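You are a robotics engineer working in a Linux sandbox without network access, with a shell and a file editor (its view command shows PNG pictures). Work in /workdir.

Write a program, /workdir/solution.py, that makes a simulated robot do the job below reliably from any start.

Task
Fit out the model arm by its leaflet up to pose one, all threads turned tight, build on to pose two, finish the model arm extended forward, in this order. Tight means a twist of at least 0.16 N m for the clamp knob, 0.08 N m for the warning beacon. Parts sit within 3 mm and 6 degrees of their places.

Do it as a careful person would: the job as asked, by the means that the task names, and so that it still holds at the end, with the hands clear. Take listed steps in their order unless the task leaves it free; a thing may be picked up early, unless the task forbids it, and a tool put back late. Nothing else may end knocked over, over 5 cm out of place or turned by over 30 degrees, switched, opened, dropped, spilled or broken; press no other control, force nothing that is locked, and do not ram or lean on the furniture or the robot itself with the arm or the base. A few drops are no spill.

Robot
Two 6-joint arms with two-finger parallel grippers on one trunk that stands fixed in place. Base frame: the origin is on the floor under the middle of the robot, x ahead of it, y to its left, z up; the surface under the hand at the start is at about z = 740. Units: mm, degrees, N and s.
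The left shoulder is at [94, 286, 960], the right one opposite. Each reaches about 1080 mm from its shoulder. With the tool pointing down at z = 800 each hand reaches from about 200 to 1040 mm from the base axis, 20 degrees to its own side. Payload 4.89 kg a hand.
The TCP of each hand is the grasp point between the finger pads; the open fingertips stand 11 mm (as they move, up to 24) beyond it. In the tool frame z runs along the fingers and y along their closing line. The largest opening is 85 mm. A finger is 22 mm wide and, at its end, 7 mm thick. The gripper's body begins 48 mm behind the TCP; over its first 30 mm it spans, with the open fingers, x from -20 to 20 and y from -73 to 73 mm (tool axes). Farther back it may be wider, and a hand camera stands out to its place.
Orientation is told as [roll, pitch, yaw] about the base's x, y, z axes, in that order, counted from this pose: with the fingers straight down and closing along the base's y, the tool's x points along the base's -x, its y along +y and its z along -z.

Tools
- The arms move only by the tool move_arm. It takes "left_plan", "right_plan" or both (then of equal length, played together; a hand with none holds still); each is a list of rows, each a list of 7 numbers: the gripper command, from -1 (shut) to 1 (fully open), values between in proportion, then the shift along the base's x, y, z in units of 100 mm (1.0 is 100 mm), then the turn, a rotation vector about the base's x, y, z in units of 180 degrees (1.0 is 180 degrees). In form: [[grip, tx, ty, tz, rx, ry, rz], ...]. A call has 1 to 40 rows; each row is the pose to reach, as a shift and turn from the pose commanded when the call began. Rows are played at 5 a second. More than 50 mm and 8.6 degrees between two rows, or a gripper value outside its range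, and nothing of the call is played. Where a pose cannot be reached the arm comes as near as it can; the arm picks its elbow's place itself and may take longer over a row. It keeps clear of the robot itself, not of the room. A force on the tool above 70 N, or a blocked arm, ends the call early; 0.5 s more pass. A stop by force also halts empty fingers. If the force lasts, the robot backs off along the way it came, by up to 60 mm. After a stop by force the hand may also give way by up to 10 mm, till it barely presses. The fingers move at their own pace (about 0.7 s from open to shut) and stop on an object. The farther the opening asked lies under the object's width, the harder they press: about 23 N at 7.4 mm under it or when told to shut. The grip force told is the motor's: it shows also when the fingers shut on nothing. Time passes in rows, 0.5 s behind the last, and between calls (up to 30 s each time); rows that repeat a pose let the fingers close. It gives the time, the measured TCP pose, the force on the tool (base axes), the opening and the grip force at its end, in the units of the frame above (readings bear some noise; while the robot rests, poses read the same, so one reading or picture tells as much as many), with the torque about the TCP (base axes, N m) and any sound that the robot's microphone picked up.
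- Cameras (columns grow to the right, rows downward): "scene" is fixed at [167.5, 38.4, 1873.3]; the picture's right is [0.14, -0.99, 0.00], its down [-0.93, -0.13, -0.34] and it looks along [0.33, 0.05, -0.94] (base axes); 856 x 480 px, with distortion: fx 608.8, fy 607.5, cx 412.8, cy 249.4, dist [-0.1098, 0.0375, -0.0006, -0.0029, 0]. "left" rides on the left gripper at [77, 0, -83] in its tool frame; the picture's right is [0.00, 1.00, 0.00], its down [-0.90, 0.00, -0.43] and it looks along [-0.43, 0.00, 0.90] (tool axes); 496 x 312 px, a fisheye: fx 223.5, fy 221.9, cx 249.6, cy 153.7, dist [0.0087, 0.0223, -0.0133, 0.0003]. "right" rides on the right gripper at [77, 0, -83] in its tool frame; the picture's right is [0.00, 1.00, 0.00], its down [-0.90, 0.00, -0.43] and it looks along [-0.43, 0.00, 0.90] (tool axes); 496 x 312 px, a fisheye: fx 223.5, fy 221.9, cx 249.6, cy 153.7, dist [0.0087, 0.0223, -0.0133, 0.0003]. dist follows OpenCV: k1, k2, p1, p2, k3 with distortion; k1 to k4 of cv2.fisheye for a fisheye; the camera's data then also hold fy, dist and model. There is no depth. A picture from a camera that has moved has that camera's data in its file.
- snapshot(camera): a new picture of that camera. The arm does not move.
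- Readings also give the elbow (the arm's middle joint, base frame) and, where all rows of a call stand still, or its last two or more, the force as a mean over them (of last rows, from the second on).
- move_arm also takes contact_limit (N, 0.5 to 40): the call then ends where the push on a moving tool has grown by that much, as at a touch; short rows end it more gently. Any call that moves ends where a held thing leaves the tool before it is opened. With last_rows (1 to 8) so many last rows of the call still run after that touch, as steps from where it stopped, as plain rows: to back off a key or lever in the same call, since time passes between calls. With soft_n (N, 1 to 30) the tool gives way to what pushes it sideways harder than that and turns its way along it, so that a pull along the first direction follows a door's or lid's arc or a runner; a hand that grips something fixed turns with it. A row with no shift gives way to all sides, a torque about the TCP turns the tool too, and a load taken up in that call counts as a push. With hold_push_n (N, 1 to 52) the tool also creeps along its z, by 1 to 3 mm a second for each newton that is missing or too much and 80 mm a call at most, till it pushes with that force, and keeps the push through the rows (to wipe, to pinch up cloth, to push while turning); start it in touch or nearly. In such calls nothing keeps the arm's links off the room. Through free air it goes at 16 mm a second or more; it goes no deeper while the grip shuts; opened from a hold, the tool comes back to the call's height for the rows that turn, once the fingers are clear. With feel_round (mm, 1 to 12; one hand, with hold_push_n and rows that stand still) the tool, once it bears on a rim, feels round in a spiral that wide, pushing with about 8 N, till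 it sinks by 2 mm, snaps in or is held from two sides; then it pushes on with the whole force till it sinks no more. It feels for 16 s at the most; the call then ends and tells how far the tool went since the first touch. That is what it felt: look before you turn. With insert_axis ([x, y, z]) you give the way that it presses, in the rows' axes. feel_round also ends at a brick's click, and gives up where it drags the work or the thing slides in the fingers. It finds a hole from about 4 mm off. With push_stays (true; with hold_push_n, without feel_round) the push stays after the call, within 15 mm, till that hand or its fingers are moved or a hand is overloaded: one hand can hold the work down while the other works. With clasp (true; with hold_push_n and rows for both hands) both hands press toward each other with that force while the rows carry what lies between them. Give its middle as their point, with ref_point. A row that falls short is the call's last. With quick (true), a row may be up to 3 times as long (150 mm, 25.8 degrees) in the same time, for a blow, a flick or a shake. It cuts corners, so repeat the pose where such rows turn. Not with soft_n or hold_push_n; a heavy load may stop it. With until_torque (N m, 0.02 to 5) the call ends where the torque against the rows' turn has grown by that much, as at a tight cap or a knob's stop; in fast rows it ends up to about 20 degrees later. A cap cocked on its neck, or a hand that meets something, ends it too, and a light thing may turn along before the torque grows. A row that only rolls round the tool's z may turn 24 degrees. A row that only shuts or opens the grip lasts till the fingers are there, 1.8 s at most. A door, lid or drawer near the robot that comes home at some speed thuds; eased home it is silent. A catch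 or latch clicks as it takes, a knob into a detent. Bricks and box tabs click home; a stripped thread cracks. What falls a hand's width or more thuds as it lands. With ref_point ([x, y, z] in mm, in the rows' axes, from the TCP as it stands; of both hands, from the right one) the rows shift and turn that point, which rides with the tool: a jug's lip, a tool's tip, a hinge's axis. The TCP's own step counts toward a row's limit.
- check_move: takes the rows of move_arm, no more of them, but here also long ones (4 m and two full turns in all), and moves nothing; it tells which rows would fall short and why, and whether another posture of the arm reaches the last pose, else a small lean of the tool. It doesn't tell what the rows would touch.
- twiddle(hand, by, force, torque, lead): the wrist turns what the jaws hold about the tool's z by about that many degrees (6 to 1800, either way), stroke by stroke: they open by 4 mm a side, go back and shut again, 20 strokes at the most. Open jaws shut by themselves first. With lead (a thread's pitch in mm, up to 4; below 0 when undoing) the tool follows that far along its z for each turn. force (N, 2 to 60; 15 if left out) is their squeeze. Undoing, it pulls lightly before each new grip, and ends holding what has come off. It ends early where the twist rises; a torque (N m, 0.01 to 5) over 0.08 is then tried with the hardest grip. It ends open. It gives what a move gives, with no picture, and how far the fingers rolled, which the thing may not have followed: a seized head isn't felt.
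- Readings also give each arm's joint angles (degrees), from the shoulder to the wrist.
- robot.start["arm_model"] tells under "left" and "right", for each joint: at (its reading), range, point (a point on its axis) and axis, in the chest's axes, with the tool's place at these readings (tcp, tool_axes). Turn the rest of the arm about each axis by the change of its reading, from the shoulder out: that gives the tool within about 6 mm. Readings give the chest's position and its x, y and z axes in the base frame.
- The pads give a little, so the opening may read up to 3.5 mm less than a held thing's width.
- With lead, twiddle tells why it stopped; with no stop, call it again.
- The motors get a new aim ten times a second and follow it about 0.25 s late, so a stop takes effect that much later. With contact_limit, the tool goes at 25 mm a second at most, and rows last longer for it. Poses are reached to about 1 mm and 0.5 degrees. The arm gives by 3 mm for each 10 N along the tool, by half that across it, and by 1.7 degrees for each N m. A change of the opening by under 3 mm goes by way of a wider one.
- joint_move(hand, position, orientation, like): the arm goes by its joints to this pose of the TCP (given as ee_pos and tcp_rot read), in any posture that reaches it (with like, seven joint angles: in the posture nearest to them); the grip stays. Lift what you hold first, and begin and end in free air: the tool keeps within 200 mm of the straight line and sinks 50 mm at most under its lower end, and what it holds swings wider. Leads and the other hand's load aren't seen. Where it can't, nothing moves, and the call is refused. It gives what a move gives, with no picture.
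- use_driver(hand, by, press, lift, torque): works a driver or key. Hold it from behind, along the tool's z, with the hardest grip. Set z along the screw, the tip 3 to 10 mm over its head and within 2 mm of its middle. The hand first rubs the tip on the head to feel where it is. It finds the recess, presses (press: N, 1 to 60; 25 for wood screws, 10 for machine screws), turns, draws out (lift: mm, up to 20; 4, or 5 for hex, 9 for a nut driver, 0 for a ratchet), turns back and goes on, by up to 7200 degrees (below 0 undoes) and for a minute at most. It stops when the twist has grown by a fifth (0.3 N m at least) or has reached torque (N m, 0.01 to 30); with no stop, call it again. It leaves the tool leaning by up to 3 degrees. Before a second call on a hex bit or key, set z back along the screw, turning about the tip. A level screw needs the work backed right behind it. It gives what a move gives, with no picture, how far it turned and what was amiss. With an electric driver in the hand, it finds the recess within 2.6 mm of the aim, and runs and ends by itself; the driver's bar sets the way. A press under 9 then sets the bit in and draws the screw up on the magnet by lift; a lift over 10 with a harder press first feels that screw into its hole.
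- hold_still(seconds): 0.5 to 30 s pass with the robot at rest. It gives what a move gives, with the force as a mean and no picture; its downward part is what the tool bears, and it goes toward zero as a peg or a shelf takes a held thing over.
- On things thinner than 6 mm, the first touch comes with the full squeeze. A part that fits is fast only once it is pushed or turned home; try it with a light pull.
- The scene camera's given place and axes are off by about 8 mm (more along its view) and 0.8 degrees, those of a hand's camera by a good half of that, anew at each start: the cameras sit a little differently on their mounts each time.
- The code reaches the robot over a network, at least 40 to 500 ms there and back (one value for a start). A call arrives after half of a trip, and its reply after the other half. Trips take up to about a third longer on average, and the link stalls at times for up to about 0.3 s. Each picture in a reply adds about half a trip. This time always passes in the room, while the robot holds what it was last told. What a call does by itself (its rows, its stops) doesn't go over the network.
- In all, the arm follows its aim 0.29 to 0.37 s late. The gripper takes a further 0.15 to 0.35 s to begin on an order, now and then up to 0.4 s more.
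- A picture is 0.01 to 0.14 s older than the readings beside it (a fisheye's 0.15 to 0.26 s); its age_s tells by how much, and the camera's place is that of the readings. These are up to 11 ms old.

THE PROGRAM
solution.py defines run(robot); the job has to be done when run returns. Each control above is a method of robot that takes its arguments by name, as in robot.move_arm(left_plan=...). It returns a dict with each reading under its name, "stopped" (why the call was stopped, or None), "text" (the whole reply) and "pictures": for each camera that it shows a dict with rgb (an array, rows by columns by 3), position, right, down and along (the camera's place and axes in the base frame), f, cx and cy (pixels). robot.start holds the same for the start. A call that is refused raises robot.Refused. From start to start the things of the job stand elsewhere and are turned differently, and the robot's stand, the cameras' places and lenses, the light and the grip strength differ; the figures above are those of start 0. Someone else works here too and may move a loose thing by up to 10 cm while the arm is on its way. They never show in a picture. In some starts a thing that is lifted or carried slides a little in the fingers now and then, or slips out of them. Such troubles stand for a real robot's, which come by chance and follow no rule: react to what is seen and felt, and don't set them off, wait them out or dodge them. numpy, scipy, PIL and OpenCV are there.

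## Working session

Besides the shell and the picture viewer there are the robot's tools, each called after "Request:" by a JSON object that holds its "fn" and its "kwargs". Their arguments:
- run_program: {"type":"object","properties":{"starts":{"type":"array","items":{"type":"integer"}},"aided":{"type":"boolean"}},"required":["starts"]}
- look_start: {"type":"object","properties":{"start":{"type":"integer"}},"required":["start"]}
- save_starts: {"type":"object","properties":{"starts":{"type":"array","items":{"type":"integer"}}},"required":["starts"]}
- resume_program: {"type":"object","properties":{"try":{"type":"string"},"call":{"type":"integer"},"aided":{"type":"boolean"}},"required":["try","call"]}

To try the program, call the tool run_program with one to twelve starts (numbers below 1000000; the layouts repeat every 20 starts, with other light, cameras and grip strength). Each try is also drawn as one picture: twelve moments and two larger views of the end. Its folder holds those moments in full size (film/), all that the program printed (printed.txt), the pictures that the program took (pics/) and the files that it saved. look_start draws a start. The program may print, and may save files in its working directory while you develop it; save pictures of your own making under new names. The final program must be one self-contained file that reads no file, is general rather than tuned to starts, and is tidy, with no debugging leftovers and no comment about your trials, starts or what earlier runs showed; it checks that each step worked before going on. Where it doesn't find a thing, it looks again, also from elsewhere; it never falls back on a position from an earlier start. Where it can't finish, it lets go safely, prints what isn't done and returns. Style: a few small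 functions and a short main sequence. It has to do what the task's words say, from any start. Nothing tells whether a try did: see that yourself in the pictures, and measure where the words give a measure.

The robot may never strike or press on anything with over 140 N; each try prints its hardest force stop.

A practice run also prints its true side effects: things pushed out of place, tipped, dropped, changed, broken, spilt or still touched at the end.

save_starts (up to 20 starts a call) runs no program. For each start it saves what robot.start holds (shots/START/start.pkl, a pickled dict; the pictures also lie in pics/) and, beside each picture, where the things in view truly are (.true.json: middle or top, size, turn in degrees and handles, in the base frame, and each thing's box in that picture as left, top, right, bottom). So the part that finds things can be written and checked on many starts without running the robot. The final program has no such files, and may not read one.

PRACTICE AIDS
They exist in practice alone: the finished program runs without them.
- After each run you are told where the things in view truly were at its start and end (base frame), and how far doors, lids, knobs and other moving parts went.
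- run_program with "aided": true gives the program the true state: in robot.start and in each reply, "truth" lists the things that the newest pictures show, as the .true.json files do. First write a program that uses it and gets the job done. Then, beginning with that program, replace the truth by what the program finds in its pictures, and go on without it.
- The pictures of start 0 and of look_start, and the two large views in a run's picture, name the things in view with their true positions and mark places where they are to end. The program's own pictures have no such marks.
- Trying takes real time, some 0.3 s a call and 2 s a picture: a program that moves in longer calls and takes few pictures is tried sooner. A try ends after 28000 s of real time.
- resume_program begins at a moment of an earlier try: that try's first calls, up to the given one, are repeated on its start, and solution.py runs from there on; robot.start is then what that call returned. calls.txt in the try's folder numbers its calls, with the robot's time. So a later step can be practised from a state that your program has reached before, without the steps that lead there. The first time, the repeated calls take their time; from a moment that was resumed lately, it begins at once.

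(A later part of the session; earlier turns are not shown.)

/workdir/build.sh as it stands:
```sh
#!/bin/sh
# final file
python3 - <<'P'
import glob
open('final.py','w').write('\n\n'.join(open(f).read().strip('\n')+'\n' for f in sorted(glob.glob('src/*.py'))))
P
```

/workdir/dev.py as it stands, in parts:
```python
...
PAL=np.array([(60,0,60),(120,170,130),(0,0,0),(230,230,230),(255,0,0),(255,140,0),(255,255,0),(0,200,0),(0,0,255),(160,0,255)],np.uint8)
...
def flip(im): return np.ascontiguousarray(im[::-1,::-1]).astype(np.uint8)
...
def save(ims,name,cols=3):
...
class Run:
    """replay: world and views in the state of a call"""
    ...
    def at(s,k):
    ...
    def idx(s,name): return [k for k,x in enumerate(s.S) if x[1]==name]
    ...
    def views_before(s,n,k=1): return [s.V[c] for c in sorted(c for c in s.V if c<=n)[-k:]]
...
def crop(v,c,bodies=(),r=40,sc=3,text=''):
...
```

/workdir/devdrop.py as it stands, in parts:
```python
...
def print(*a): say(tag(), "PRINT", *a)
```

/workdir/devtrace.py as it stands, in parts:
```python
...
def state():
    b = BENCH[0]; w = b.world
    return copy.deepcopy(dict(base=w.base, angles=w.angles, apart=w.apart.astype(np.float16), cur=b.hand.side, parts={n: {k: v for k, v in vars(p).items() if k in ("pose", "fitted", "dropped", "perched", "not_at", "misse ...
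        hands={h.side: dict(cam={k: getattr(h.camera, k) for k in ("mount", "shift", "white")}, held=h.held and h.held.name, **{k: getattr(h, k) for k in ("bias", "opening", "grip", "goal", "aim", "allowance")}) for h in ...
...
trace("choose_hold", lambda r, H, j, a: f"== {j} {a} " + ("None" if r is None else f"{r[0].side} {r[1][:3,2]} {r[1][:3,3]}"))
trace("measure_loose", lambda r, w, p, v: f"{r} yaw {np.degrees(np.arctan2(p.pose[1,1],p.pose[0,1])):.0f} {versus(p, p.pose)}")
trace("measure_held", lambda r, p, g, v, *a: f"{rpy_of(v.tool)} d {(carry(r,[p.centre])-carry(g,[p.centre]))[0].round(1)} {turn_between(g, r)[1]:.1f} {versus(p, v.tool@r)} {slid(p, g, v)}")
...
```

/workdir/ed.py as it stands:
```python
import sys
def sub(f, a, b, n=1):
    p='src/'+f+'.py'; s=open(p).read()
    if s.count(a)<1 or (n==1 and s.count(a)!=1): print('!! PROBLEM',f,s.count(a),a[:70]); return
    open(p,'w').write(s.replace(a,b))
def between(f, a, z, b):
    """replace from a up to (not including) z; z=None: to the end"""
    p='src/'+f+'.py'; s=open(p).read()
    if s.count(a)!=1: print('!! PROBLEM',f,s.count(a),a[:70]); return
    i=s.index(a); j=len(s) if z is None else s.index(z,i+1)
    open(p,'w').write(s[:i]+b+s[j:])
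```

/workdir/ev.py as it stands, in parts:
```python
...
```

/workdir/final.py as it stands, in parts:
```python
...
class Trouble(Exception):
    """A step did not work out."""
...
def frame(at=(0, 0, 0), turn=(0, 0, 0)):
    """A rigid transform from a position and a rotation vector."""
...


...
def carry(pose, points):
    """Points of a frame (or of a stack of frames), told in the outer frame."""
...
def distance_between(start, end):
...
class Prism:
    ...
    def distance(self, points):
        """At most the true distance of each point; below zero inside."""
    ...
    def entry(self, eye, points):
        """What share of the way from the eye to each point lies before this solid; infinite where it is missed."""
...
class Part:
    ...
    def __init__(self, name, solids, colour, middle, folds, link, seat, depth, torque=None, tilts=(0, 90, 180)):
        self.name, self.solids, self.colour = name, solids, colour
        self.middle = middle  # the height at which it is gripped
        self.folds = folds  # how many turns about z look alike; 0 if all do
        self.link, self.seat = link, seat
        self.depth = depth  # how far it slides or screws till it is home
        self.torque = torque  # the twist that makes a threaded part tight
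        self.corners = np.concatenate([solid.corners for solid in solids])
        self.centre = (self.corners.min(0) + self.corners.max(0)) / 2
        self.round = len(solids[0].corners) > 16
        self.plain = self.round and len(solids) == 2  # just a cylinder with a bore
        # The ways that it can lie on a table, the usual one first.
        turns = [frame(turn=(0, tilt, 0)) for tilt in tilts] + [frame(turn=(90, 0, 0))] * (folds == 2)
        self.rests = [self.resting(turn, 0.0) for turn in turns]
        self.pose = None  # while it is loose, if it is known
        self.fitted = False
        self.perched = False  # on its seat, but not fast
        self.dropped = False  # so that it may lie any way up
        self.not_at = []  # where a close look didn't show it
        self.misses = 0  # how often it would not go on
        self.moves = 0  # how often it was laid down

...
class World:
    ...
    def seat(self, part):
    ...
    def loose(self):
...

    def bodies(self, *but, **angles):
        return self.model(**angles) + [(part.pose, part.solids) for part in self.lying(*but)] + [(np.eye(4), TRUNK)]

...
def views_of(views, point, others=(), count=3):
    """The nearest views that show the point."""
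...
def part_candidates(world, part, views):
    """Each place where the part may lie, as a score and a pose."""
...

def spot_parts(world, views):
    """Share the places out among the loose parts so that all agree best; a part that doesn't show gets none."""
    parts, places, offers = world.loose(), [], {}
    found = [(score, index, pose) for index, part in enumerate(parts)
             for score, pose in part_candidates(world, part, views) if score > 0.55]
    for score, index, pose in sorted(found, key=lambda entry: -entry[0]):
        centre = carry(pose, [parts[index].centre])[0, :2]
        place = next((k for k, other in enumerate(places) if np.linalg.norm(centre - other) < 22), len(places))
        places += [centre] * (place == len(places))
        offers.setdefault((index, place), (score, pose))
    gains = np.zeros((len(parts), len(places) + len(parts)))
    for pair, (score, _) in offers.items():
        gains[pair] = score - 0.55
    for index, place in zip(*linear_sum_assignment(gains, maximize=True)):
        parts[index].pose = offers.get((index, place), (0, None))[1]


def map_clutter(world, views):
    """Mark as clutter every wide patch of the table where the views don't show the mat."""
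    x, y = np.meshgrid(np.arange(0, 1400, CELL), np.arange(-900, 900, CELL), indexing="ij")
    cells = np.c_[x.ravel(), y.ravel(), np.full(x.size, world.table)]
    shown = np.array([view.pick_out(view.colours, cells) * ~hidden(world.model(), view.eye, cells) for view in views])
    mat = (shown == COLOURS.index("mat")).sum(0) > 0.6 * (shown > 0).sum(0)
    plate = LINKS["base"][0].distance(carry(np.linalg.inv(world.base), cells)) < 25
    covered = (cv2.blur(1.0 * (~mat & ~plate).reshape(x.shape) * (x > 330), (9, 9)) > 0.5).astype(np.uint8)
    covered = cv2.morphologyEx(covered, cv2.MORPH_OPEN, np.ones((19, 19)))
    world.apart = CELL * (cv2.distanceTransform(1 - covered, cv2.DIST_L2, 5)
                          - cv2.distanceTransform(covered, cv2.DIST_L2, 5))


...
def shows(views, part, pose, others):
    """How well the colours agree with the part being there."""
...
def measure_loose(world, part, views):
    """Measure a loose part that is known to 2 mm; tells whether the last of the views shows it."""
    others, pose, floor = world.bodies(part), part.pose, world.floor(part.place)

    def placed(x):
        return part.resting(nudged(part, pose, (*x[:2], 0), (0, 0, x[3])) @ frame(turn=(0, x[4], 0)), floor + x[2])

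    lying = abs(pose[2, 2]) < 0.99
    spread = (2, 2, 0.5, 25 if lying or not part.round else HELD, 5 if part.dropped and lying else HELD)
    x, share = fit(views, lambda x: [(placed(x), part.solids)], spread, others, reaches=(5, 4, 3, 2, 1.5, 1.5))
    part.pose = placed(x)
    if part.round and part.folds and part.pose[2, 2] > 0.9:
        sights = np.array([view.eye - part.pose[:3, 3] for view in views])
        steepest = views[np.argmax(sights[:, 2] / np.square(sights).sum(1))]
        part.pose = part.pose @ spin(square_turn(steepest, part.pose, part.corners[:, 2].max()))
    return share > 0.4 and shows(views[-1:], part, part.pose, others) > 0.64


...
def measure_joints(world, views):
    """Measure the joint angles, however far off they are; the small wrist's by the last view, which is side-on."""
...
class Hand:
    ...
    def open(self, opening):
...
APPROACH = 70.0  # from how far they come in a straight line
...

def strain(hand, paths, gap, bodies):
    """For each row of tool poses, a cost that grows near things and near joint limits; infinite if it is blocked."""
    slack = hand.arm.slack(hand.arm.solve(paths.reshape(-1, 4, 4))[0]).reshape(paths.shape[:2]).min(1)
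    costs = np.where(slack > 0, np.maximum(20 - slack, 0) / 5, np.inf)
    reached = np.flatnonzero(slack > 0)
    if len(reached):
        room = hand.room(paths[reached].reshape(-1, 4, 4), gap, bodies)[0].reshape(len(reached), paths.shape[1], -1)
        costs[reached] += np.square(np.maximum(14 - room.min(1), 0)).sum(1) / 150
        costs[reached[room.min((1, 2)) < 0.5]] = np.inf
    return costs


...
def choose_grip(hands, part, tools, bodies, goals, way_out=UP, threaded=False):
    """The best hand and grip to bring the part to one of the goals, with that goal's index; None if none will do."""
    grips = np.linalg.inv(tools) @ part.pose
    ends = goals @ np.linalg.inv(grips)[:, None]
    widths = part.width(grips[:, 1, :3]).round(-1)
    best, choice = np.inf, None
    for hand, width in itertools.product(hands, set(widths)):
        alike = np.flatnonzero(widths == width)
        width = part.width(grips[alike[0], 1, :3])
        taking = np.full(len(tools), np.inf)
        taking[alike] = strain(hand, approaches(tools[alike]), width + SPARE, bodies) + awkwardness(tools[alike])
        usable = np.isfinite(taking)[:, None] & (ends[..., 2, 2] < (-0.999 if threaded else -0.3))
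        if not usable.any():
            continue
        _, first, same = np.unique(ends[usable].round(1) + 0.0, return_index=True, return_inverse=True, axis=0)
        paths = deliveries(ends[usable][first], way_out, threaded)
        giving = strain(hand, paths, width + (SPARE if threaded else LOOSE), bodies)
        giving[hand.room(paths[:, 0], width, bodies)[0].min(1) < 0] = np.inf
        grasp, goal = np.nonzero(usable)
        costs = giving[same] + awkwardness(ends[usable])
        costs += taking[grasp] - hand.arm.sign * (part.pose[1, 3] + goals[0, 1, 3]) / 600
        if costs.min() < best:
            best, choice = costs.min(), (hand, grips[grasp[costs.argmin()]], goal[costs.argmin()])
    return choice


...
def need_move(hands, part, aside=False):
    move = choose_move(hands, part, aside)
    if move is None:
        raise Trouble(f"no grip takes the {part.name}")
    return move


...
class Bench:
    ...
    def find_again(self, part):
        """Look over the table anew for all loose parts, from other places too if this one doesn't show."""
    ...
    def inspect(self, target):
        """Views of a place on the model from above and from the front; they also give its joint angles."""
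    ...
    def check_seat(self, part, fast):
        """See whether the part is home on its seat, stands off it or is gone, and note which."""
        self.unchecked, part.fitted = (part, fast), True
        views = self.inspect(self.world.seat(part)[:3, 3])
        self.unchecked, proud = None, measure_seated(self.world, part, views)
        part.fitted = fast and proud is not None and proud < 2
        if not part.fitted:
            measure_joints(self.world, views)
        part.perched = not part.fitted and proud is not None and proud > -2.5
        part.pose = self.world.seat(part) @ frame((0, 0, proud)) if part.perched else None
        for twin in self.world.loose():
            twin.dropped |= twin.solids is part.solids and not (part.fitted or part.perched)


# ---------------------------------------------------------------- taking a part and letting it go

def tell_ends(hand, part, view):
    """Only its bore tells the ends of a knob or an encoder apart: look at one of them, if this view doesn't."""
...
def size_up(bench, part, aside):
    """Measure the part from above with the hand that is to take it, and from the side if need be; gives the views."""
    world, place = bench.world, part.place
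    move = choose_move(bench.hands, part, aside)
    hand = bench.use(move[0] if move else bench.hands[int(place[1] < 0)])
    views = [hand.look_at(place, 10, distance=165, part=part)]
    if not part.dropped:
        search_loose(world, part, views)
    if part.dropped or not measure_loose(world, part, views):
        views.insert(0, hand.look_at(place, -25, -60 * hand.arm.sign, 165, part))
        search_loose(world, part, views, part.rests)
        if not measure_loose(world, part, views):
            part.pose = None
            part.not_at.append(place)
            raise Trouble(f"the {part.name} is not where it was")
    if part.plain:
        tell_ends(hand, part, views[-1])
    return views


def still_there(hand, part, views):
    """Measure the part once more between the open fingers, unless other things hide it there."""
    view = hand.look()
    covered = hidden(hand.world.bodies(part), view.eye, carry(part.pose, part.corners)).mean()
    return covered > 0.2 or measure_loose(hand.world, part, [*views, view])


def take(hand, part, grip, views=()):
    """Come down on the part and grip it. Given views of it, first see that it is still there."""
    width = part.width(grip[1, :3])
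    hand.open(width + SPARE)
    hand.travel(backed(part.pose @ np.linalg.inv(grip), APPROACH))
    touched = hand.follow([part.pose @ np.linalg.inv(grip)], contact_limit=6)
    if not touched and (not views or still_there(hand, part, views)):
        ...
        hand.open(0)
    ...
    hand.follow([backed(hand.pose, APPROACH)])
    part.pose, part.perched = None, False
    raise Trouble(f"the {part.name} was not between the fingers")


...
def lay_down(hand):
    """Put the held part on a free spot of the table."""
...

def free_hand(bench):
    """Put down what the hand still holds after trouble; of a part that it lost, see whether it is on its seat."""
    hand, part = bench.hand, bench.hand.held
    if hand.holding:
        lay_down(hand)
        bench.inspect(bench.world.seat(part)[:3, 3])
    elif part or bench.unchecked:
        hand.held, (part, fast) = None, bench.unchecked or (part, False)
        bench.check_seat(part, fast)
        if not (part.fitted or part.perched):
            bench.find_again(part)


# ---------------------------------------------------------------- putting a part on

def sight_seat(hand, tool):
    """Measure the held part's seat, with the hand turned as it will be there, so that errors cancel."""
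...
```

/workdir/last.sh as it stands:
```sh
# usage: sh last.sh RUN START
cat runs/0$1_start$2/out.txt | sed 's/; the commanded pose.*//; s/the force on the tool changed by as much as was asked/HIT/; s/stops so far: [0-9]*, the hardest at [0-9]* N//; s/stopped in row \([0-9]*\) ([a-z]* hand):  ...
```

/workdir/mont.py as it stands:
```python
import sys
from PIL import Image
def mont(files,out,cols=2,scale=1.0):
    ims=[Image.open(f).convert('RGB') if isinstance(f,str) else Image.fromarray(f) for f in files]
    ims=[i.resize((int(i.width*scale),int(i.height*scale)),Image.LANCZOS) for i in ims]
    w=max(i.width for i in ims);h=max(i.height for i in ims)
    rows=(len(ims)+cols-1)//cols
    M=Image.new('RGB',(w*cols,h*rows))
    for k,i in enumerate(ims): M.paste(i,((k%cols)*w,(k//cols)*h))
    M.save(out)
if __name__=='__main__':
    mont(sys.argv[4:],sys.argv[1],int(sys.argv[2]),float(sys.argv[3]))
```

```bash
cd /workdir; python3 ev.py 26 40 41 43 44 45 46 48 49 50 51 52 53
```

```text
== start 40
t:rea OK0.11 t:fro OK0.27 t:red OK0.07 t:sto OK0.38 t:war OK-0.3 t:yel OK-0.09 t:whi OK0.71 t:mod 
378 DROP model hand z826 t:gre OK0.31 t:ora 
474 DROP orange encoder z827 R90/90 t:ora OK0.37 t:blu OK0.37 t:for OK-0.15 R0/0 t:mod OK-0.14
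== start 41
t:rea OK0.53 t:fro OK0.34 t:red 
178 DROP red motor z984 R90/90 t:red OK0.13 t:sto OK0.47 t:war OK-0.17 t:yel OK-0.17 t:whi OK0.24 t:for t:gre OK0.62 t:ora 
499 DROP orange encoder z849 R90/90 t:ora OK-0.09 t:blu 
602 DROP blue motor z826 R90/90 t:blu OK0.11 t:for OK-0.11 t:mod OK-0.23
== start 43
t:rea OK0.37 t:fro OK0.41 t:red OK0.26 t:sto 
217 DROP stop button z831 R180/180 t:sto R75/72 t:sto OK-0.27 t:war OK-0.32 t:yel OK0.25 t:whi OK0.34 t:ora t:mod t:gre 
512 DROP green motor z835 R90/90 t:gre OK0.32 t:ora OK0.64 t:blu OK0.3 t:for 
695 DROP force sensor z820 R0/0 t:for OK-0.37 t:mod OK-0.47
== start 44
t:rea OK0.18 t:fro OK0.27 t:red OK-0.01 t:sto OK0.18 t:war OK-0.18 t:yel OK0.62 t:whi OK-0.57 t:ora 
381 DROP orange encoder z816 t:gre OK-0.39 R0/0 t:ora OK-0.73 t:blu 
538 DROP blue motor z822 R90/90 notbetween@585 R90/90 notbetween@624 R90/90 notbetween@663 R90/90 notbetween@702 R90/90 notbetween@741 R90/90 notbetween@780 R90/90 notbetween@819 t:mod SKIP blue motor
 t:for OK-0.13 t:mod OK-0.44
== start 45
t:rea OK-0.03 t:fro OK0.2 t:red OK0.11 R75/0 notwhere@209 t:sto OK0.31 t:war OK-0.32 t:yel 
342 DROP yellow motor z828 R90/90 t:yel OK1.08 t:whi 
428 DROP white encoder z825 R90/90 notbetween@481 R90/90 notbetween@527 R90/90 notbetween@573 R90/90 notbetween@619 R90/90 t:whi OK0.54 t:mod 
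702 DROP model hand z830 OK0.42 t:gre OK0.78 t:ora OK0.5 t:blu OK0.63 t:for OK-0.25 nogrip@893 nogrip@893 nogrip@893 nogrip@893 nogrip@893 nogrip@893 nogrip@893 nogrip@893 nogrip@893 SKIP model hand

== start 46
t:rea OK0.67 t:fro 
122 DROP front clamp knob z828 R0/0 t:fro OK-0.02 t:red OK0.39 t:sto 
264 DROP stop button z820 R0/0 t:sto OK0.38 t:war OK-0.04 t:yel 
418 DROP yellow motor z875 R90/90 t:yel OK0.6 t:whi OK0.12 t:mod t:gre 
572 DROP green motor z857 R90/90 t:gre OK0.25 t:ora 
658 DROP orange encoder z812 R0/0 t:ora OK0.05 t:blu OK0.1 t:for OK-0.21 t:mod OK-0.57
== start 48
t:rea OK0.23 t:fro OK0.02 t:red 
180 DROP red motor z836 R0/0 t:red OK0.04 t:sto OK0.21 t:war OK-0.3 t:yel OK0.13 t:whi OK0.4 t:ora 
438 DROP orange encoder z816 t:for t:mod t:gre OK0.57 R90/90 t:ora OK0.8 t:blu OK0.33 t:for OK-0.13 t:mod OK-0.34
== start 49
t:rea 
66 DROP rear clamp knob z821 R0/0 t:rea OK0.3 R90/90 notbetween@176 R90/90 t:fro R0/0 t:fro OK0.5 t:red 
300 DROP red motor z903 t:gre R90/90 t:red R90/90 t:red OK0.23 t:sto OK0.08 t:war OK-0.17 t:yel OK0.27 t:whi OK0.42 t:gre OK0.51 t:ora OK0.17 t:blu 
706 DROP blue motor z827 R90/90 t:blu OK-0.23 t:for OK0.26 t:mod OK-0.33
== start 50
t:rea 
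67 DROP rear clamp knob z825 R0/0 t:rea OK0.42 R0/0 t:fro OK0.6 R180/0 notwhere@225 t:red OK0.65 t:sto OK0.8 t:war OK-0.05 t:yel OK0.29 t:whi OK0.52 t:gre 
481 DROP green motor z826 R90/90 t:gre OK0.51 t:ora OK0.28 t:blu slip@618 R90/90 t:blu OK0.33 t:for OK-0.11 t:mod OK-0.49
== start 51
t:rea 
67 DROP rear clamp knob z825 R0/0 t:rea OK0.48 R0/0 t:fro OK0.41 t:red OK-0.09 t:sto OK0.2 t:war OK-0.15 t:yel OK0.57 t:whi OK0.11 t:ora 
439 DROP orange encoder z816 t:for t:gre OK0.7 R90/90 notwhere@547 NOWHERE@601 NOWHERE@655 NOWHERE@709 NOWHERE@763 NOWHERE@817 NOWHERE@871 NOWHERE@925 NOWHERE@979 SKIP orange encoder
 t:blu 
1006 DROP blue motor z827 R90/90 t:blu OK0.01 t:for OK-0.15 t:mod slip@1141 R90/90 t:mod OK-0.21
== start 52
t:rea OK0.33 t:fro 
125 DROP front clamp knob z827 R90/90 t:fro R90/90 t:fro R0/0 t:fro OK0.23 t:red OK0.17 t:sto OK0.8 t:war OK-0.05 t:yel OK-0.21 t:whi OK0.58 t:gre OK0.36 t:ora OK0.49 t:blu OK0.06 t:for OK-0.26 t:mod 
666 DROP model hand z819 R90/90 t:mod R0/0 t:mod OK-0.43
== start 53
t:rea OK0.32 t:fro 
124 DROP front clamp knob z820 R180/180 t:fro R90/90 t:fro R0/0 t:fro OK0.29 t:red slip@276 R180/180 t:red R90/90 t:red OK0.02 t:sto OK0.49 t:war OK-0.18 t:yel 
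484 DROP yellow motor z829 t:gre R90/90 t:yel OK0.11 t:whi 
592 DROP white encoder z806 R0/0 t:whi OK0.37 t:ora t:gre OK1.04 t:ora OK0.69 t:blu OK0.3 t:for slip@844 R90/90 t:for R90/90 t:for R0/0 t:for OK-0.15 t:mod 
973 DROP model hand z826 R90/90 t:mod OK-0.28
```

```bash
cd /workdir; sh last.sh 26 44 | awk '$1>=530 && $1<=670' | cut -c1-200; echo; sh last.sh 26 45 | awk '$1>=420 && $1<=535' | cut -c1-200;  echo; sh last.sh 26 45 | awk '$1>=690 && $1<=730 || $1>=885' | cut -c1-200; echo; sh last.sh 26 51 | awk '$1>=430 && $1<=605' | cut -c1-200
```

```text
 534 1079 loose True yaw -86 err [0.7 0.9 0.1] y-86 t90
 536 1082 take == blue motor right [0 -20 4] gap 20.0
 538 1085 DROP blue motor at [573 -105 822]
 540 1088 PRINT Trying again: rehearsed drop.
 546 1095 joints [-1.3 58.8 58.9 -0.1] true [-1.3 59 58.8 0.4]
 546 1095 seated blue motor None err [179.1 -120.6 87.2] y125 t90
 546 1095 joints [-1.3 58.8 58.8 0.1] true [-1.3 59 58.8 0.4]
 573 1135 spot_parts blu:593,-45,t90 for:615,-225,t0 mod:283,-145,t0
 580 1153 REST blue motor own 90 true 90 [581.0, -50.0, 750.0] 125.0
 580 1153 loose True yaw -77 err [-0.5 2 0.1] y125 t90
 583 1161 r 6 F [0.3 0.6 0.2] gap 33.5 r2 HIT
 585 1164 PRINT Trying again: the blue motor was not between the fingers.
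 612 1201 spot_parts blu:590,-40,t90 for:614,-224,t0 mod:282,-152,t0
 619 1220 REST blue motor own 90 true 90 [581.0, -50.0, 750.0] 125.0
 619 1220 loose True yaw -77 err [-0.3 1.7 0.1] y125 t90
 622 1228 r 6 F [0.7 -0.5 -0.1] gap 33.8 r2 HIT
 624 1230 PRINT Trying again: the blue motor was not between the fingers.
 651 1267 spot_parts blu:592,-43,t90 for:614,-223,t0 mod:282,-149,t0
 658 1285 REST blue motor own 90 true 90 [581.0, -50.0, 750.0] 125.0
 658 1285 loose True yaw -77 err [-0.3 2 0.3] y125 t90
 661 1294 r 6 F [0.6 0.3 0.3] gap 33.6 r2 HIT
 663 1296 PRINT Trying again: the blue motor was not between the fingers.

 424 876 loose True yaw 90 err [-0.1 -1 0.7] y-112 t0
 426 879 take == white encoder right [-0 40 -60] gap 31.8
 428 884 DROP white encoder at [558 8 825]
 430 887 PRINT Trying again: rehearsed drop.
 436 894 joints [-0.2 0.7 0.1 0.3] true [0 -0 -0 -0]
 436 894 seated white encoder None err [133.4 42.4 74.5] y61 t90
 436 894 joints [-0 0.7 0.1 0.3] true [0 -0 -0 -0]
 463 933 spot_parts whi:465,33,t90 gre:505,34,t90 ora:363,-147,t0 blu:549,102,t90 for:513,-342,t0 mod:666,-168,t0
 469 949 REST white encoder own 90 true 90 [461.0, 37.0, 756.0] 61.0
 469 949 loose True yaw 61 err [-1.1 -0.4 0.5] y61 t90
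 472 953 shows_bore True z [0.88 -0.48 -0]
 479 971 loose False yaw 61 err [-1.1 -0.5 0.5] y61 t90
 481 974 PRINT Trying again: the white encoder was not between the fingers.
 509 1013 spot_parts whi:464,32,t90 gre:504,33,t90 ora:362,-146,t0 blu:551,105,t90 for:513,-341,t0 mod:666,-171,t0
 515 1029 REST white encoder own 90 true 90 [461.0, 37.0, 756.0] 61.0
 515 1029 loose True yaw -119 err [-0.9 -0.5 0.4] y61 t90
 518 1034 shows_bore True z [0.88 -0.48 -0]
 525 1051 loose False yaw 61 err [-1.1 -0.5 0.6] y61 t90
 527 1054 PRINT Trying again: the white encoder was not between the fingers.

 690 1333 joints [-0.1 0 0.8 0.3] true [0 -0 -0 -0]
 690 1333 seated white encoder 0.54 err [0.4 -0.7 0.5] y-90 t90
 693 1339 loose True yaw -170 err [-0.9 -0.1 0.5] y-80 t0
 698 1348 loose True yaw -170 err [-0.8 -0.1 0.6] y-80 t0
 700 1352 take == model hand right [-0 25 10] gap 42.0
 702 1356 DROP model hand at [458 -1 830]
 704 1359 PRINT Trying again: rehearsed drop.
 710 1367 joints [-0.2 -0.2 -0.1 -34.5] true [0 -0 -0 -0]
 710 1367 seated model hand 0.42 err [242.7 83.1 299.2] y-114 t0
 710 1367 joints [0.2 -0.1 0 0.2] true [0 -0 -0 -0]
 710 1367 choose_hold == shoulder 60 left [0.85 -0.4 -0.34] [-10.22 2.44 67.1]
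 725 1401 joints [-0.1 59.6 -0.1 -0.1] true [-0.1 59.7 0.1 0]
 728 1407 loose True yaw -60 err [-0.5 -1.3 0.4] y-60 t90
 885 1680 r 8 rel [0.5 -0.4 0.6] F [-0.3 -6.7 -2.9] gap 35.8 heard: snap
 893 1692 joints [-0.2 61.9 57.6 -34.5] true [-0.1 61.8 57.8 -33.3]
 893 1692 seated force sensor -0.25 err [-0.9 -1 1.5] y-92 t86
 893 1692 PRINT Trying again: no grip takes the model hand.
 893 1692 PRINT Trying again: no grip takes the model hand.
 893 1692 PRINT Trying again: no grip takes the model hand.
 893 1692 PRINT Trying again: no grip takes the model hand.
 893 1692 PRINT Trying again: no grip takes the model hand.
 893 1692 PRINT Trying again: no grip takes the model hand.
 893 1692 PRINT Trying again: no grip takes the model hand.
 893 1692 PRINT Trying again: no grip takes the model hand.
 893 1692 PRINT Trying again: no grip takes the model hand.
 893 1692 SKIP model hand
 895 1699 end cpu 134.355220741

 430 900 loose True yaw 90 err [-0.8 -0.4 0.6] y-72 t0
 435 910 loose True yaw 90 err [-0.8 -0.5 0.7] y-72 t0
 437 913 take == orange encoder left [0 -25 -0] gap 25.5
 439 917 DROP orange encoder at [584 50 816]
 441 920 l rel [-21.4 -39 143.7] F [-0.2 0.6 0.8] gap 0.1 heard: thud
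 441 920 PRINT Trying again: rehearsed drop.
 447 928 joints [0.1 -0.1 0.4 0.3] true [0 -0 -0 -0]
 447 928 seated orange encoder None err [650.8 -38.3 861.4] y-171 t90
 447 928 joints [0.1 -0.1 0.3 0.6] true [0 -0 -0 -0]
 474 967 spot_parts gre:611,110,t90 ora:813,254,t90 blu:626,-7,t90 for:732,-47,t0 mod:687,-323,t0
 478 982 loose True yaw 142 err [-0.9 -0.8 0.4] y-39 t0
 483 992 loose True yaw 142 err [-0.8 -0.7 0.4] y-39 t0
 485 995 take == force sensor left [0 -25 -9] gap 36.0
 489 1000 held [-0 -25 30] d [-0.7 0.1 -0.1] 0.5 err [-1 -0.3 0.3] y-1 t0 
 491 1007 l 3 rel [-90 58.9 212.2] F [0.9 0.2 1.3] gap 36.0 r9 HIT
 493 1010 choose_hold == shoulder 60 left [0.85 -0.4 -0.34] [-10.22 2.44 67.1]
 507 1039 joints [0.1 58.7 0.4 -0.2] true [0 58.7 0.1 0]
 510 1045 loose True yaw -113 err [-0.2 0.2 0.3] y-113 t90
 515 1054 loose True yaw -113 err [-0.3 0.1 0.7] y-113 t90
 517 1057 take == green motor left [0 -15 -23] gap 28.0
 527 1069 seat 2 d [0 0.3 0.2] 0.1
 530 1072 held [-32 -13 8] d [-0.3 0 0.2] -0.3 err [-1.3 -0.7 0.4] y-90 t90 
 532 1078 l 6.5 rel [0.2 -0.2 5.6] F [-0.6 -2.1 -3.6] gap 28.0 
 533 1081 l 8 rel [-0.1 -0.5 0.5] F [-1 0.3 -0.9] gap 28.0 heard: snap r9 HIT
 541 1091 joints [0.1 58.8 -0.1 -0.1] true [0 58.7 0.1 0.1]
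 541 1091 seated green motor 0.7 err [-0.8 -0.4 -0] y-90 t90
 547 1105 REST orange encoder own 90 true 90 [62.0, 168.0, 59.0] -171.0
 547 1105 loose False yaw -7 err [733.1 85.7 702.4] y-171 t90
 547 1105 PRINT Trying again: the orange encoder is not where it was.
 574 1144 spot_parts ora:None blu:623,-10,t90 for:487,190,t0 mod:682,-323,t0
 601 1190 spot_parts ora:None blu:623,-10,t90 for:487,187,t0 mod:683,-321,t0
 601 1190 PRINT Trying again: the orange encoder is nowhere to be seen.
```

```bash
cd /workdir; cat > t15.py <<'EOF'
from dev import *
ims=[]
R=Run(26,44)
k=[k for k in R.idx('take') if R.S[k][0]>=580][0]; w,st=R.at(k); p=w.parts['blue motor']
for v in R.views_before(580,2): ims.append(crop(v,p.place,[(p.pose,p.solids)],r=60,sc=3,text=str(v.call)))
print([(t['name'],t['centre'],t['yaw'],t['tilt']) for t in v.truth if t['name'] in('model hand','blue motor')])
V=R.views_before(573,8)
for v in views_of(V,p.place)[:2]: ims.append(crop(v,p.place,[],r=30,sc=6,text=str(v.call)))
for nm in('model hand','blue motor'):
    print(nm,w.parts[nm].dropped,sorted([(round(s,2),carry(q,[w.parts[nm].centre])[0].round().tolist()) for s,q in part_candidates(w,w.parts[nm],V)])[::-1][:6])
R=Run(26,45)
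k=[k for k in R.idx('measure_loose') if R.S[k][0]==479][0]; w,st=R.at(k); p=w.parts['white encoder']
V=R.views_before(479,4)
for v in V: ims.append(crop(v,p.place,[(p.pose,p.solids)],r=60,sc=3,text=str(v.call))); print(v.call,shows([v],p,p.pose,w.bodies(p)))
ims.append(cv2.resize(flip(PAL[V[-1].colours]),None,fx=.72,fy=.72,interpolation=0))
save(ims,'a',4)
EOF
python3 t15.py
```

```text
[('blue motor', [581.0, -50.0, 750.0], 125.0, 90), ('model hand', [572.0, -28.0, 763.0], -166.0, 0)]
model hand False [(np.float64(0.89), [573.0, -31.0, 763.0]), (np.float64(0.89), [572.0, -31.0, 763.0]), (np.float64(0.84), [588.0, -36.0, 763.0]), (np.float64(0.79), [283.0, -145.0, 763.0]), (np.float64(0.78), [736.0, -105.0, 771.0]), (np.float64(0.77), [821.0, -27.0, 771.0])]
blue motor True [(np.float64(0.9), [581.0, -48.0, 750.0]), (np.float64(0.63), [566.0, -52.0, 762.0]), (np.float64(0.6), [564.0, -52.0, 762.0]), (np.float64(0.57), [572.0, -49.0, 762.0]), (np.float64(0.53), [566.0, -42.0, 762.0]), (np.float64(0.51), [573.0, -58.0, 762.0])]
466 0.9686679036649185
469 0.9382278710534179
472 0.8963361734051488
479 0.6141654196181094
```

View /workdir/v/a.png

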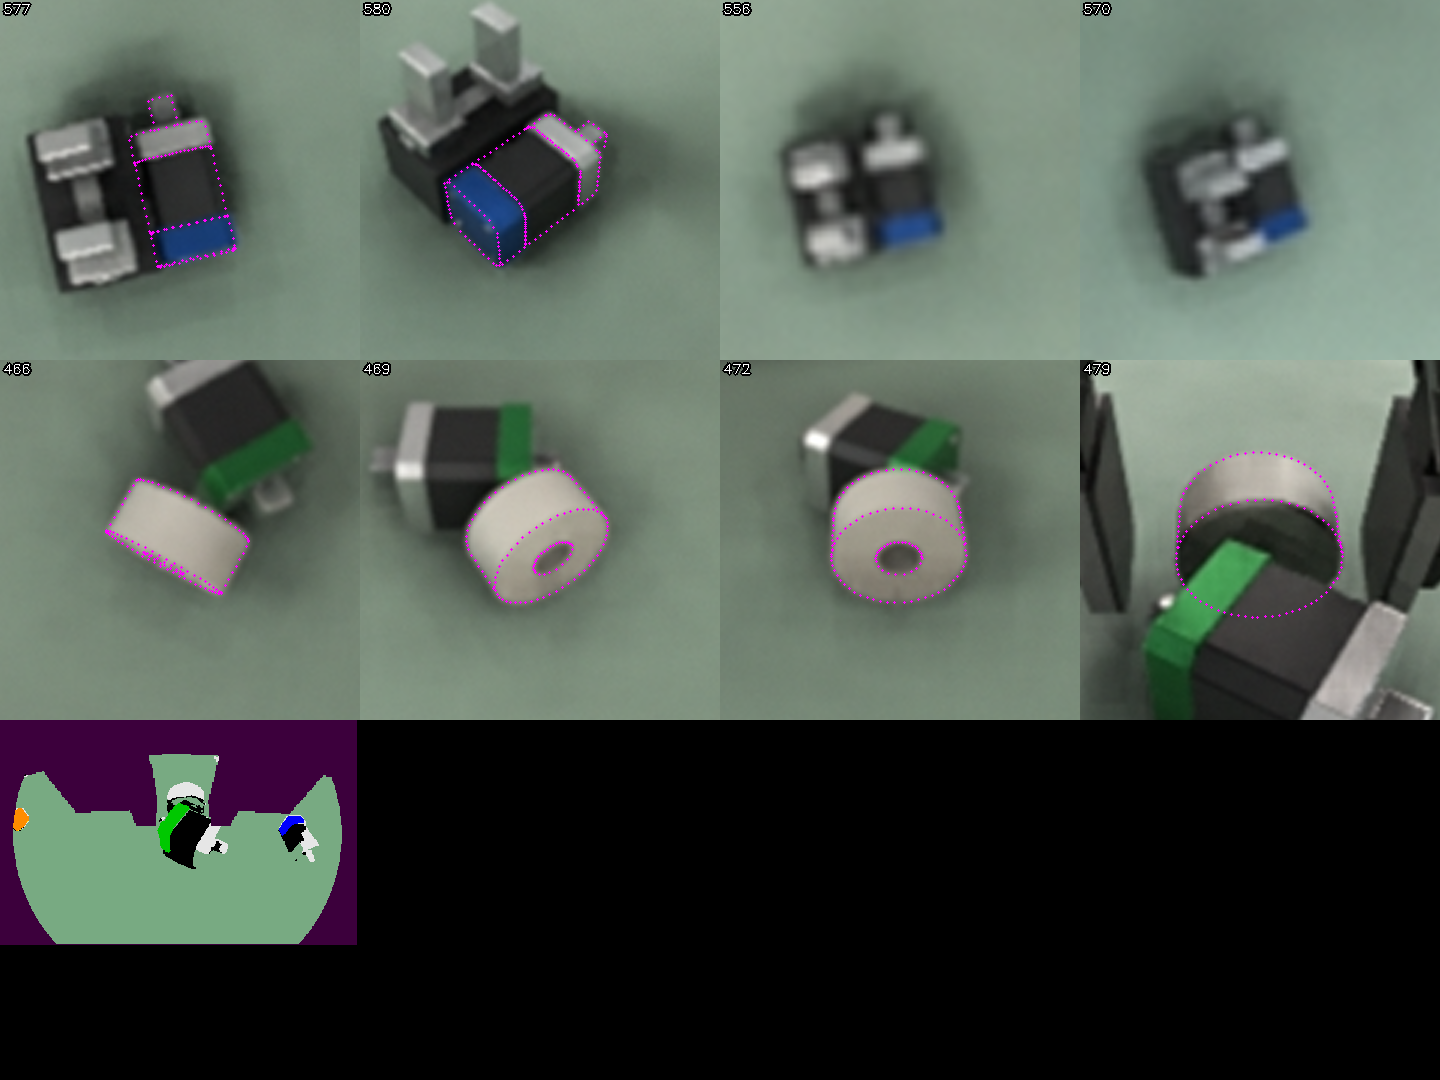

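```bash
cd /workdir; cat src/a_geometry.py | sed -n 1,160p; sed -n 1,58p src/b_kit.py
```

```text
"""Fit out the model arm by its leaflet and its pose card. Units: mm, degrees, N."""
import copy
import functools
import itertools

import cv2
import numpy as np
from scipy.optimize import linear_sum_assignment
from scipy.spatial.transform import Rotation, Slerp


class Trouble(Exception):
    """A step did not work out."""


# ---------------------------------------------------------------- geometry

def frame(at=(0, 0, 0), turn=(0, 0, 0)):
    """A rigid transform from a position and a rotation vector."""
    pose = np.eye(4)
    pose[:3, :3] = cv2.Rodrigues(np.radians(np.array(turn, float)))[0]
    pose[:3, 3] = at
    return pose


def spin(angle):
    return frame(turn=(0, 0, angle))


def carry(pose, points):
    """Points of a frame (or of a stack of frames), told in the outer frame."""
    return np.asarray(points, float) @ np.swapaxes(pose[..., :3, :3], -1, -2) + pose[..., None, :3, 3]


def shifted(poses, offsets):
    """The poses, moved by the offsets without turning."""
    offsets = np.asarray(offsets, float)
    moves = np.zeros(offsets.shape[:-1] + (4, 4))
    moves[..., :3, 3] = offsets
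    return poses + moves


def backed(poses, distance):
    """Tool poses, drawn back along the fingers."""
    return poses @ frame((0, 0, -distance))


def unit(vectors):
    return vectors / (np.linalg.norm(vectors, axis=-1, keepdims=True) + 1e-12)


def turn_between(start, end):
    return Rotation.from_matrix(end[..., :3, :3] @ np.swapaxes(start[..., :3, :3], -1, -2)).as_rotvec(degrees=True)


def angle_between(start, end):
    return np.linalg.norm(turn_between(start, end), axis=-1)


def distance_between(start, end):
    return np.linalg.norm((end - start)[..., :3, 3], axis=-1)


def steps_between(start, end):
    """The shift and the turn from one pose to another, as six numbers."""
    return np.concatenate([(end - start)[..., :3, 3], turn_between(start, end)], -1)


def stepped(pose, step):
    return frame(pose[:3, 3] + step[:3], step[3:]) @ frame(-pose[:3, 3]) @ pose


def grid(*axes):
    """Every combination of the values along the axes."""
    return np.array(list(itertools.product(*axes)), float)


def tool_pose(at, roll=0.0, pitch=0.0, yaw=0.0):
    pose = frame(at)
    pose[:3, :3] = Rotation.from_euler("xyz", [roll, pitch, yaw], degrees=True).as_matrix() * [-1, 1, -1]
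    return pose


def circle(radius, corners=32):
    angles = np.arange(corners) * 2 * np.pi / corners
    return radius * np.c_[np.cos(angles), np.sin(angles)]


def oblong(length, width, chamfer=0.0):
    a, b = length / 2, width / 2
    half = [(a, chamfer - b), (a, b - chamfer), (a - chamfer, b), (chamfer - a, b)] if chamfer else [(a, -b), (a, b)]
    return np.r_[half, np.negative(half)]


def link_shape(near_radius, far_radius, length):
    arc = circle(1)[:17]
    return np.r_[far_radius * arc + (0, length), -near_radius * arc]


class Prism:
    """A convex solid: a polygon drawn from z = low to z = high, scaled by taper on the way."""

    def __init__(self, polygon, low, high, colour=None, pose=np.eye(4), taper=1.0):
        n = len(polygon)
        this = np.arange(n)
        after = (this + 1) % n
        self.colour = colour
        self.skin = min(0.15, (high - low) / 4)
        self.corners = carry(pose, np.r_[np.c_[polygon, np.full(n, low)], np.c_[polygon * taper, np.full(n, high)]])
        foot = self.corners[this]
        sides = unit(np.cross(self.corners[after] - foot, self.corners[this + n] - foot))
        self.normals = np.r_[sides, [-pose[:3, 2], pose[:3, 2]]]
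        self.offsets = (self.normals * self.corners[np.r_[this, 0, n]]).sum(1)
        self.edges = np.r_[np.c_[this, after], np.c_[this, after] + n, np.c_[after, after + n]]
        self.faces = np.r_[np.c_[this, np.full(n, n)], np.c_[this, np.full(n, n + 1)], np.c_[this, after]]
        self.sharp = self.normals[self.faces].prod(1).sum(1) < 0.5
        self.middle = self.corners.mean(0)
        self.radius = np.linalg.norm(self.corners - self.middle, axis=1).max()

    def distance(self, points):
        """At most the true distance of each point; below zero inside."""
        return (points @ self.normals.T - self.offsets).max(-1)

    def entry(self, eye, points):
        """What share of the way from the eye to each point lies before this solid; infinite where it is missed."""
        rate = (points - eye) @ self.normals.T
        meet = (self.offsets - self.skin - self.normals @ eye) / np.where(rate == 0, 1e-9, rate)
        enter = np.where(rate < 0, meet, -np.inf).max(1)
        leave = np.where(rate >= 0, meet, np.inf).min(1)
        return np.where((enter < leave) & (leave > 0), enter, np.inf)

    def outline(self, eye, spacing):
        """Points along the edges that show to the eye, and the edges' directions."""
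        facing = (self.normals @ eye > self.offsets)[self.faces]
        shown = (facing[:, 0] != facing[:, 1]) | (facing.all(1) & self.sharp)
        starts, ends = self.corners[self.edges[shown].T]
        marks = np.r_[0, np.cumsum(np.linalg.norm(ends - starts, axis=1))]
        along = np.arange(spacing / 2, marks[-1], spacing)
        edge = np.searchsorted(marks, along) - 1
        directions = unit(ends - starts)[edge]
        return starts[edge] + directions * (along - marks[edge])[:, None], directions


def entries(bodies, eye, points):
    """Prism.entry for each solid of the bodies, which are pairs of a pose and its solids; row 0 is for no solid."""
    shares = np.full((1 + sum(len(solids) for _, solids in bodies), len(points)), np.inf)
    rows = iter(shares[1:])
    for pose, solids in bodies:
        local = carry(np.linalg.inv(pose), np.r_[[eye], points])
        rays = unit(local[1:] - local[0])
        for solid, row in zip(solids, rows):
            towards = solid.middle - local[0]
            near = towards @ towards - (rays @ towards) ** 2 < solid.radius ** 2
            if near.any():
                row[near] = solid.entry(local[0], local[1:][near])
    return shares


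def hidden(bodies, eye, points):
    return entries(bodies, eye, points).min(0) < 1
# ---------------------------------------------------------------- the kit

ACROSS = np.array([[0, 0, 1, 0], [1, 0, 0, 0], [0, 1, 0, 0], [0, 0, 0, 1.0]])  # z along a hinge, y along its link
FRONT = (0, -90, 0)  # turns z out of a link's front face


def motor(width, chamfer, colour, length=34, shaft=0, peg=0):
    shape = oblong(width, width, chamfer)
    solids = [Prism(shape, 0, 7, "steel"), Prism(shape, 7, length - 8.5, "black"),
              Prism(shape, length - 8.5, length, colour)]
    solids += [Prism(oblong(shaft, shaft), -10, 0, "steel")] if shaft else []
    return solids + ([Prism(circle(peg), length, length + 8, "steel")] if peg else [])


def bore(shape, colour):
    """The mouth of the hole in a part's underside."""
    return Prism(shape, -0.05, 0, colour)


def model_hand():
    solids = [Prism(oblong(41.5, 25.5), 0, 23, "black")]
    for side in (-1, 1):
        solids += [Prism(oblong(12, 16), 23, 28, "steel", frame((13 * side, 0, 0))),
                   Prism(oblong(6, 11.5), 28, 46, "steel", frame((11 * side, 0, 0)))]
    return solids


def socket(face, height, ring, width):
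    pose = frame((0, 0, height)) @ ACROSS
    return [Prism(shape, face - 0.05, face, "steel", pose) for shape in (circle(ring), oblong(width, width))]


# Each link's solids. The base's origin is on the table under the waist; forward is its -y.
LINKS = {
    "base": [Prism(oblong(130, 270), 0, 7.6, "grey", frame((0, 25, 0))),
             Prism(circle(32), 8, 46, "black"),
             Prism(oblong(38, 88), 8, 27.5, "black", frame((0, 44, 0))),
             Prism(oblong(10, 10), 28, 38, "steel", frame((0, 66, 0))),
             Prism(circle(12), 8, 20, "black", frame((25, 128, 0))),
             Prism(circle(4.2), 20, 29.5, "steel", frame((25, 128, 0))),
             Prism(circle(16), 8, 20, "yellow", frame((43, -72, 0))),
             Prism(circle(4.6), 20, 28, "black", frame((43, -72, 0))),
             Prism(circle(4), 8, 20, None, frame((-46, 138, 0))),
             Prism(circle(4), 8, 20, None, frame((-46, -88, 0)))],
    "waist": [Prism(circle(36), 46, 58, "beige"),
              Prism(circle(26), -34, -17, "beige", frame((0, 0, 90)) @ ACROSS),
              Prism(oblong(10, 40), 58, 90, None, frame((-22, 0, 0)))] + socket(-34, 90, 15, 12),
    "shoulder": [Prism(link_shape(24.7, 21.9, 90), -15, 5, "beige", ACROSS)] + socket(-15, 90, 12.8, 10),
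    "elbow": [Prism(link_shape(20.5, 17, 85), 6.2, 23.6, "beige", ACROSS)] + socket(6.2, 85, 9.7, 8),
    "wrist": [Prism(circle(18), 22, 30, "steel", frame((15, 0, 0))),
              Prism(circle(5.5), 30, 37.7, "steel", frame((15, 0, 0))),
              Prism(link_shape(14, 12, 14), 25, 33, None, ACROSS)],
}
# Each joint's place on the link before it, and its axis.
JOINTS = {"waist": ((0, 0, 0), (0, 0, 1)), "shoulder": ((0, 0, 90), (1, 0, 0)),
          "elbow": ((0, 0, 90), (1, 0, 0)), "wrist": ((0, 0, 85), (1, 0, 0))}
TRUNK = [Prism(oblong(340, 1000), 0, 1000)]
CELL = 4.0  # of the map of the table
```

```bash
cd /workdir; cp final.py old.py; cat > e.py <<'EOF'
from ed import *
between('d_spot','def spot_parts','def map_clutter','''def coincide(one, other):
    """Whether of two pairs of a part and its pose either has its centre in the other."""
    return any(solid.distance(carry(np.linalg.inv(pose) @ inner_pose, [inner.centre]))[0] < 4
               for (part, pose), (inner, inner_pose) in ((one, other), (other, one)) for solid in part.solids)


def spot_parts(world, views):
    """Share the places out among the loose parts so that all agree best; a part that doesn't show gets none."""
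    parts, places, offers = world.loose(), [], {}
    found = [(score, part, pose) for part in parts
             for score, pose in part_candidates(world, part, views) if score > 0.55]
    for score, part, pose in sorted(found, key=lambda entry: -entry[0]):
        place = next((k for k, other in enumerate(places) if coincide((part, pose), other)), len(places))
        places += [(part, pose)] * (place == len(places))
        offers.setdefault((parts.index(part), place), (score, pose))
    gains = np.zeros((len(parts), len(places) + len(parts)))
    for pair, (score, _) in offers.items():
        gains[pair] = score - 0.55
    for index, place in zip(*linear_sum_assignment(gains, maximize=True)):
        parts[index].pose = offers.get((index, place), (0, None))[1]


''')
f='d_tfit'
sub(f,'''"""Measure a loose part that is known to 2 mm; tells whether the last of the views shows it."""''','''"""Measure a loose part that is known to 2 mm; tells how well the last of the views shows it, from 0 to 1."""''')
sub(f,"return share > 0.4 and shows(views[-1:], part, part.pose, others) > 0.64","return shows(views[-1:], part, part.pose, others) if share > 0.4 else 0.0")
f='g_job'
sub(f,"if part.dropped or not measure_loose(world, part, views):","if part.dropped or measure_loose(world, part, views) < 0.64:")
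sub(f,"        if not measure_loose(world, part, views):","        if measure_loose(world, part, views) < 0.64:")
sub(f,'''"""Measure the part once more between the open fingers, unless other things hide it there."""''','''"""Measure the part once more in the shade of the open fingers, unless other things hide it there."""''')
sub(f,"measure_loose(hand.world, part, [*views, view])","measure_loose(hand.world, part, [*views, view]) > 0.5")
sub(f,'''    part.pose, part.perched = None, False
    raise Trouble(f"the {part.name} was not between''','''    part.bad_grasps.append(part.pose @ np.linalg.inv(grip))
    part.pose, part.perched = None, False
    raise Trouble(f"the {part.name} was not between''')
sub('b_kit','''        self.misses = 0 ''','''        self.bad_grasps = []  # tool poses that didn't get hold of it
        self.misses = 0 ''')
f='f_plan'
sub(f,'''def strain(''','''def untried(part, tools):
    """The tool poses, but for those that close as two did that failed on this part."""
    failed = np.reshape(part.bad_grasps, (-1, 1, 4, 4))
    alike = (distance_between(tools, failed) < 30) & (abs((tools * failed)[..., :3, 1].sum(-1)) > 0.95)
    return tools[alike.sum(0) < 2]


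def strain(''')
sub(f,'''    grips = np.linalg.inv(tools) @ part.pose
''','''    tools = untried(part, tools)
    grips = np.linalg.inv(tools) @ part.pose
''')
sub(f,'''    if move is None:
        raise Trouble(f"no grip takes''','''    if move is None:
        part.bad_grasps.clear()
        raise Trouble(f"no grip takes''')
EOF
python3 e.py; ./build.sh; sed -i 's/"not_at", "misses"/"not_at", "bad_grasps", "misses"/; s/f"{r} yaw/f"{r:.2f} yaw/' devtrace.py
cat > t16.py <<'EOF'
from dev import *
import old, final, sys, re
cases=[]
for d in sorted(glob.glob('runs/02[056]_start*')):
    ns=[int(l.split()[0]) for l in open(d+'/out.txt') if ' spot_parts ' in l]
    cases.append((int(d[5:8]),int(d.split('start')[1]),ns))
t0=time.time()
for run,s,ns in cases[::-1][int(sys.argv[1])::2]:
    R=Run(run,s); o=[]
    for n in ns[:5]:
        k=min([k for k,x in enumerate(R.S) if x[0]>=n] or [len(R.S)-1]); w,st=R.at(k)
        V=R.views_before(n,8); [v.colours for v in R.views_before(30,8)]
        T={(t['name'],tuple(t['centre'])) for v in V for t in v.truth}
        C={p:final.part_candidates(w,p,V) for p in w.loose()}
        res=[]
        for m in (old,final):
            keep=m.part_candidates; m.part_candidates=lambda w,p,V:C[p]; m.spot_parts(w,V); m.part_candidates=keep
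            bad=[]
            for p in w.loose():
                ts=[np.array(c) for nm,c in T if nm in p.name]
                if p.pose is None: bad+=[p.name[:3]+'None']*bool(ts)
                elif not ts or min(np.linalg.norm((p.place-c)[:2]) for c in ts)>15: bad.append(p.name[:3]+('' if ts else '?'))
            res.append(bad)
        if res[0] or res[1]: o.append((n,*res))
    print(run,s,len(ns[:5]),o,flush=True)
EOF
export OMP_NUM_THREADS=1; (python3 t16.py 0 > o0.txt 2>&1 &) ; timeout 570 python3 t16.py 1 > o1.txt 2>&1; cat o0.txt o1.txt
```

```text
26 53 5 []
26 51 5 [(474, ['ora'], ['ora']), (574, ['oraNone'], ['oraNone']), (601, ['oraNone'], ['oraNone'])]
26 49 5 []
26 46 5 []
26 44 5 [(573, ['mod'], []), (612, ['mod'], []), (651, ['mod'], [])]
26 41 4 []
25 42 5 []
25 37 3 []
25 33 2 []
25 31 4 []
25 28 5 []
25 25 5 []
20 47 5 [(460, ['warNone'], ['warNone']), (487, ['warNone'], ['warNone'])]
20 38 4 []
20 35 5 []
26 52 3 []
26 50 5 []
26 48 3 []
26 45 5 []
26 43 4 []
26 40 3 []
25 40 5 [(30, ['sto'], ['sto']), (642, ['blu', 'mod'], ['blu', 'mod']), (989, ['mod'], ['mod']), (1027, ['mod'], ['mod'])]
25 34 4 []
25 32 5 []
25 29 5 [(174, ['froNone'], ['froNone']), (201, ['fro'], ['fro']), (234, ['froNone'], ['froNone'])]
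25 27 4 []
25 23 5 []
20 39 5 [(496, ['whi'], ['whi']), (542, ['whi'], ['whi']), (643, ['whi', 'greNone'], ['whi', 'greNone'])]
```

```bash
cd /workdir; cat > e.py <<'EOF'
from ed import *
f='g_job'
between(f,'''        if not part.fitted:
            measure_joints(self.world, views)''','''

# ---------------------------------------------------------------- taking a part''','''        if not part.fitted:
            measure_joints(self.world, views)
            if proud is not None and proud > -2.5:
                part.pose, part.perched = self.world.seat(part) @ frame((0, 0, proud)), True
            else:
                self.world.lose(part)
''')
between(f,'def free_hand','''

# ---------------------------------------------------------------- putting''','''def free_hand(bench):
    """After trouble, put down what the hand still holds, or see what has become of the part that left it."""
    hand, part = bench.hand, bench.hand.held
    if bench.unchecked:
        bench.check_seat(*bench.unchecked)
    elif hand.holding:
        lay_down(hand)
        bench.inspect(bench.world.seat(part)[:3, 3])
    elif part:
        hand.held = None
        bench.world.lose(part)
        if distance_between(hand.pose @ hand.grip, bench.world.seat(part)) < APPROACH + 15:
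            bench.check_seat(part, fast=False)
        if not part.perched:
            bench.find_again(part)
''')
sub(f,'''        self.unchecked, part.fitted = (part, fast), True
''','''        self.unchecked, part.fitted, part.perched = (part, fast), True, False
''')
sub('b_kit','''    def bodies(self''','''    def lose(self, part):
        """Note that the part has fallen; it cannot be told from its twin any more."""
        part.pose, part.perched = None, False
        for twin in self.loose():
            twin.dropped |= twin.solids is part.solids

    def bodies(self''')
EOF
python3 e.py; ./build.sh; sed -n '/def check_seat/,/^# ---/p' final.py; python3 t3.py 0 encoder 2>&1 | tail -5
```

```text
    def check_seat(self, part, fast):
        """See whether the part is home on its seat, stands off it or is gone, and note which."""
        self.unchecked, part.fitted, part.perched = (part, fast), True, False
        views = self.inspect(self.world.seat(part)[:3, 3])
        self.unchecked, proud = None, measure_seated(self.world, part, views)
        part.fitted = fast and proud is not None and proud < 2
        if not part.fitted:
            measure_joints(self.world, views)
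            if proud is not None and proud > -2.5:
                part.pose, part.perched = self.world.seat(part) @ frame((0, 0, proud)), True
            else:
                self.world.lose(part)


# ---------------------------------------------------------------- taking a part and letting it go
white encoder 180 90>S | 90>S
orange encoder 0 S | S
orange encoder 90 S | S | S | S | S | S | S | S
orange encoder 180 90>S | 90>S
25.789817571640015
```

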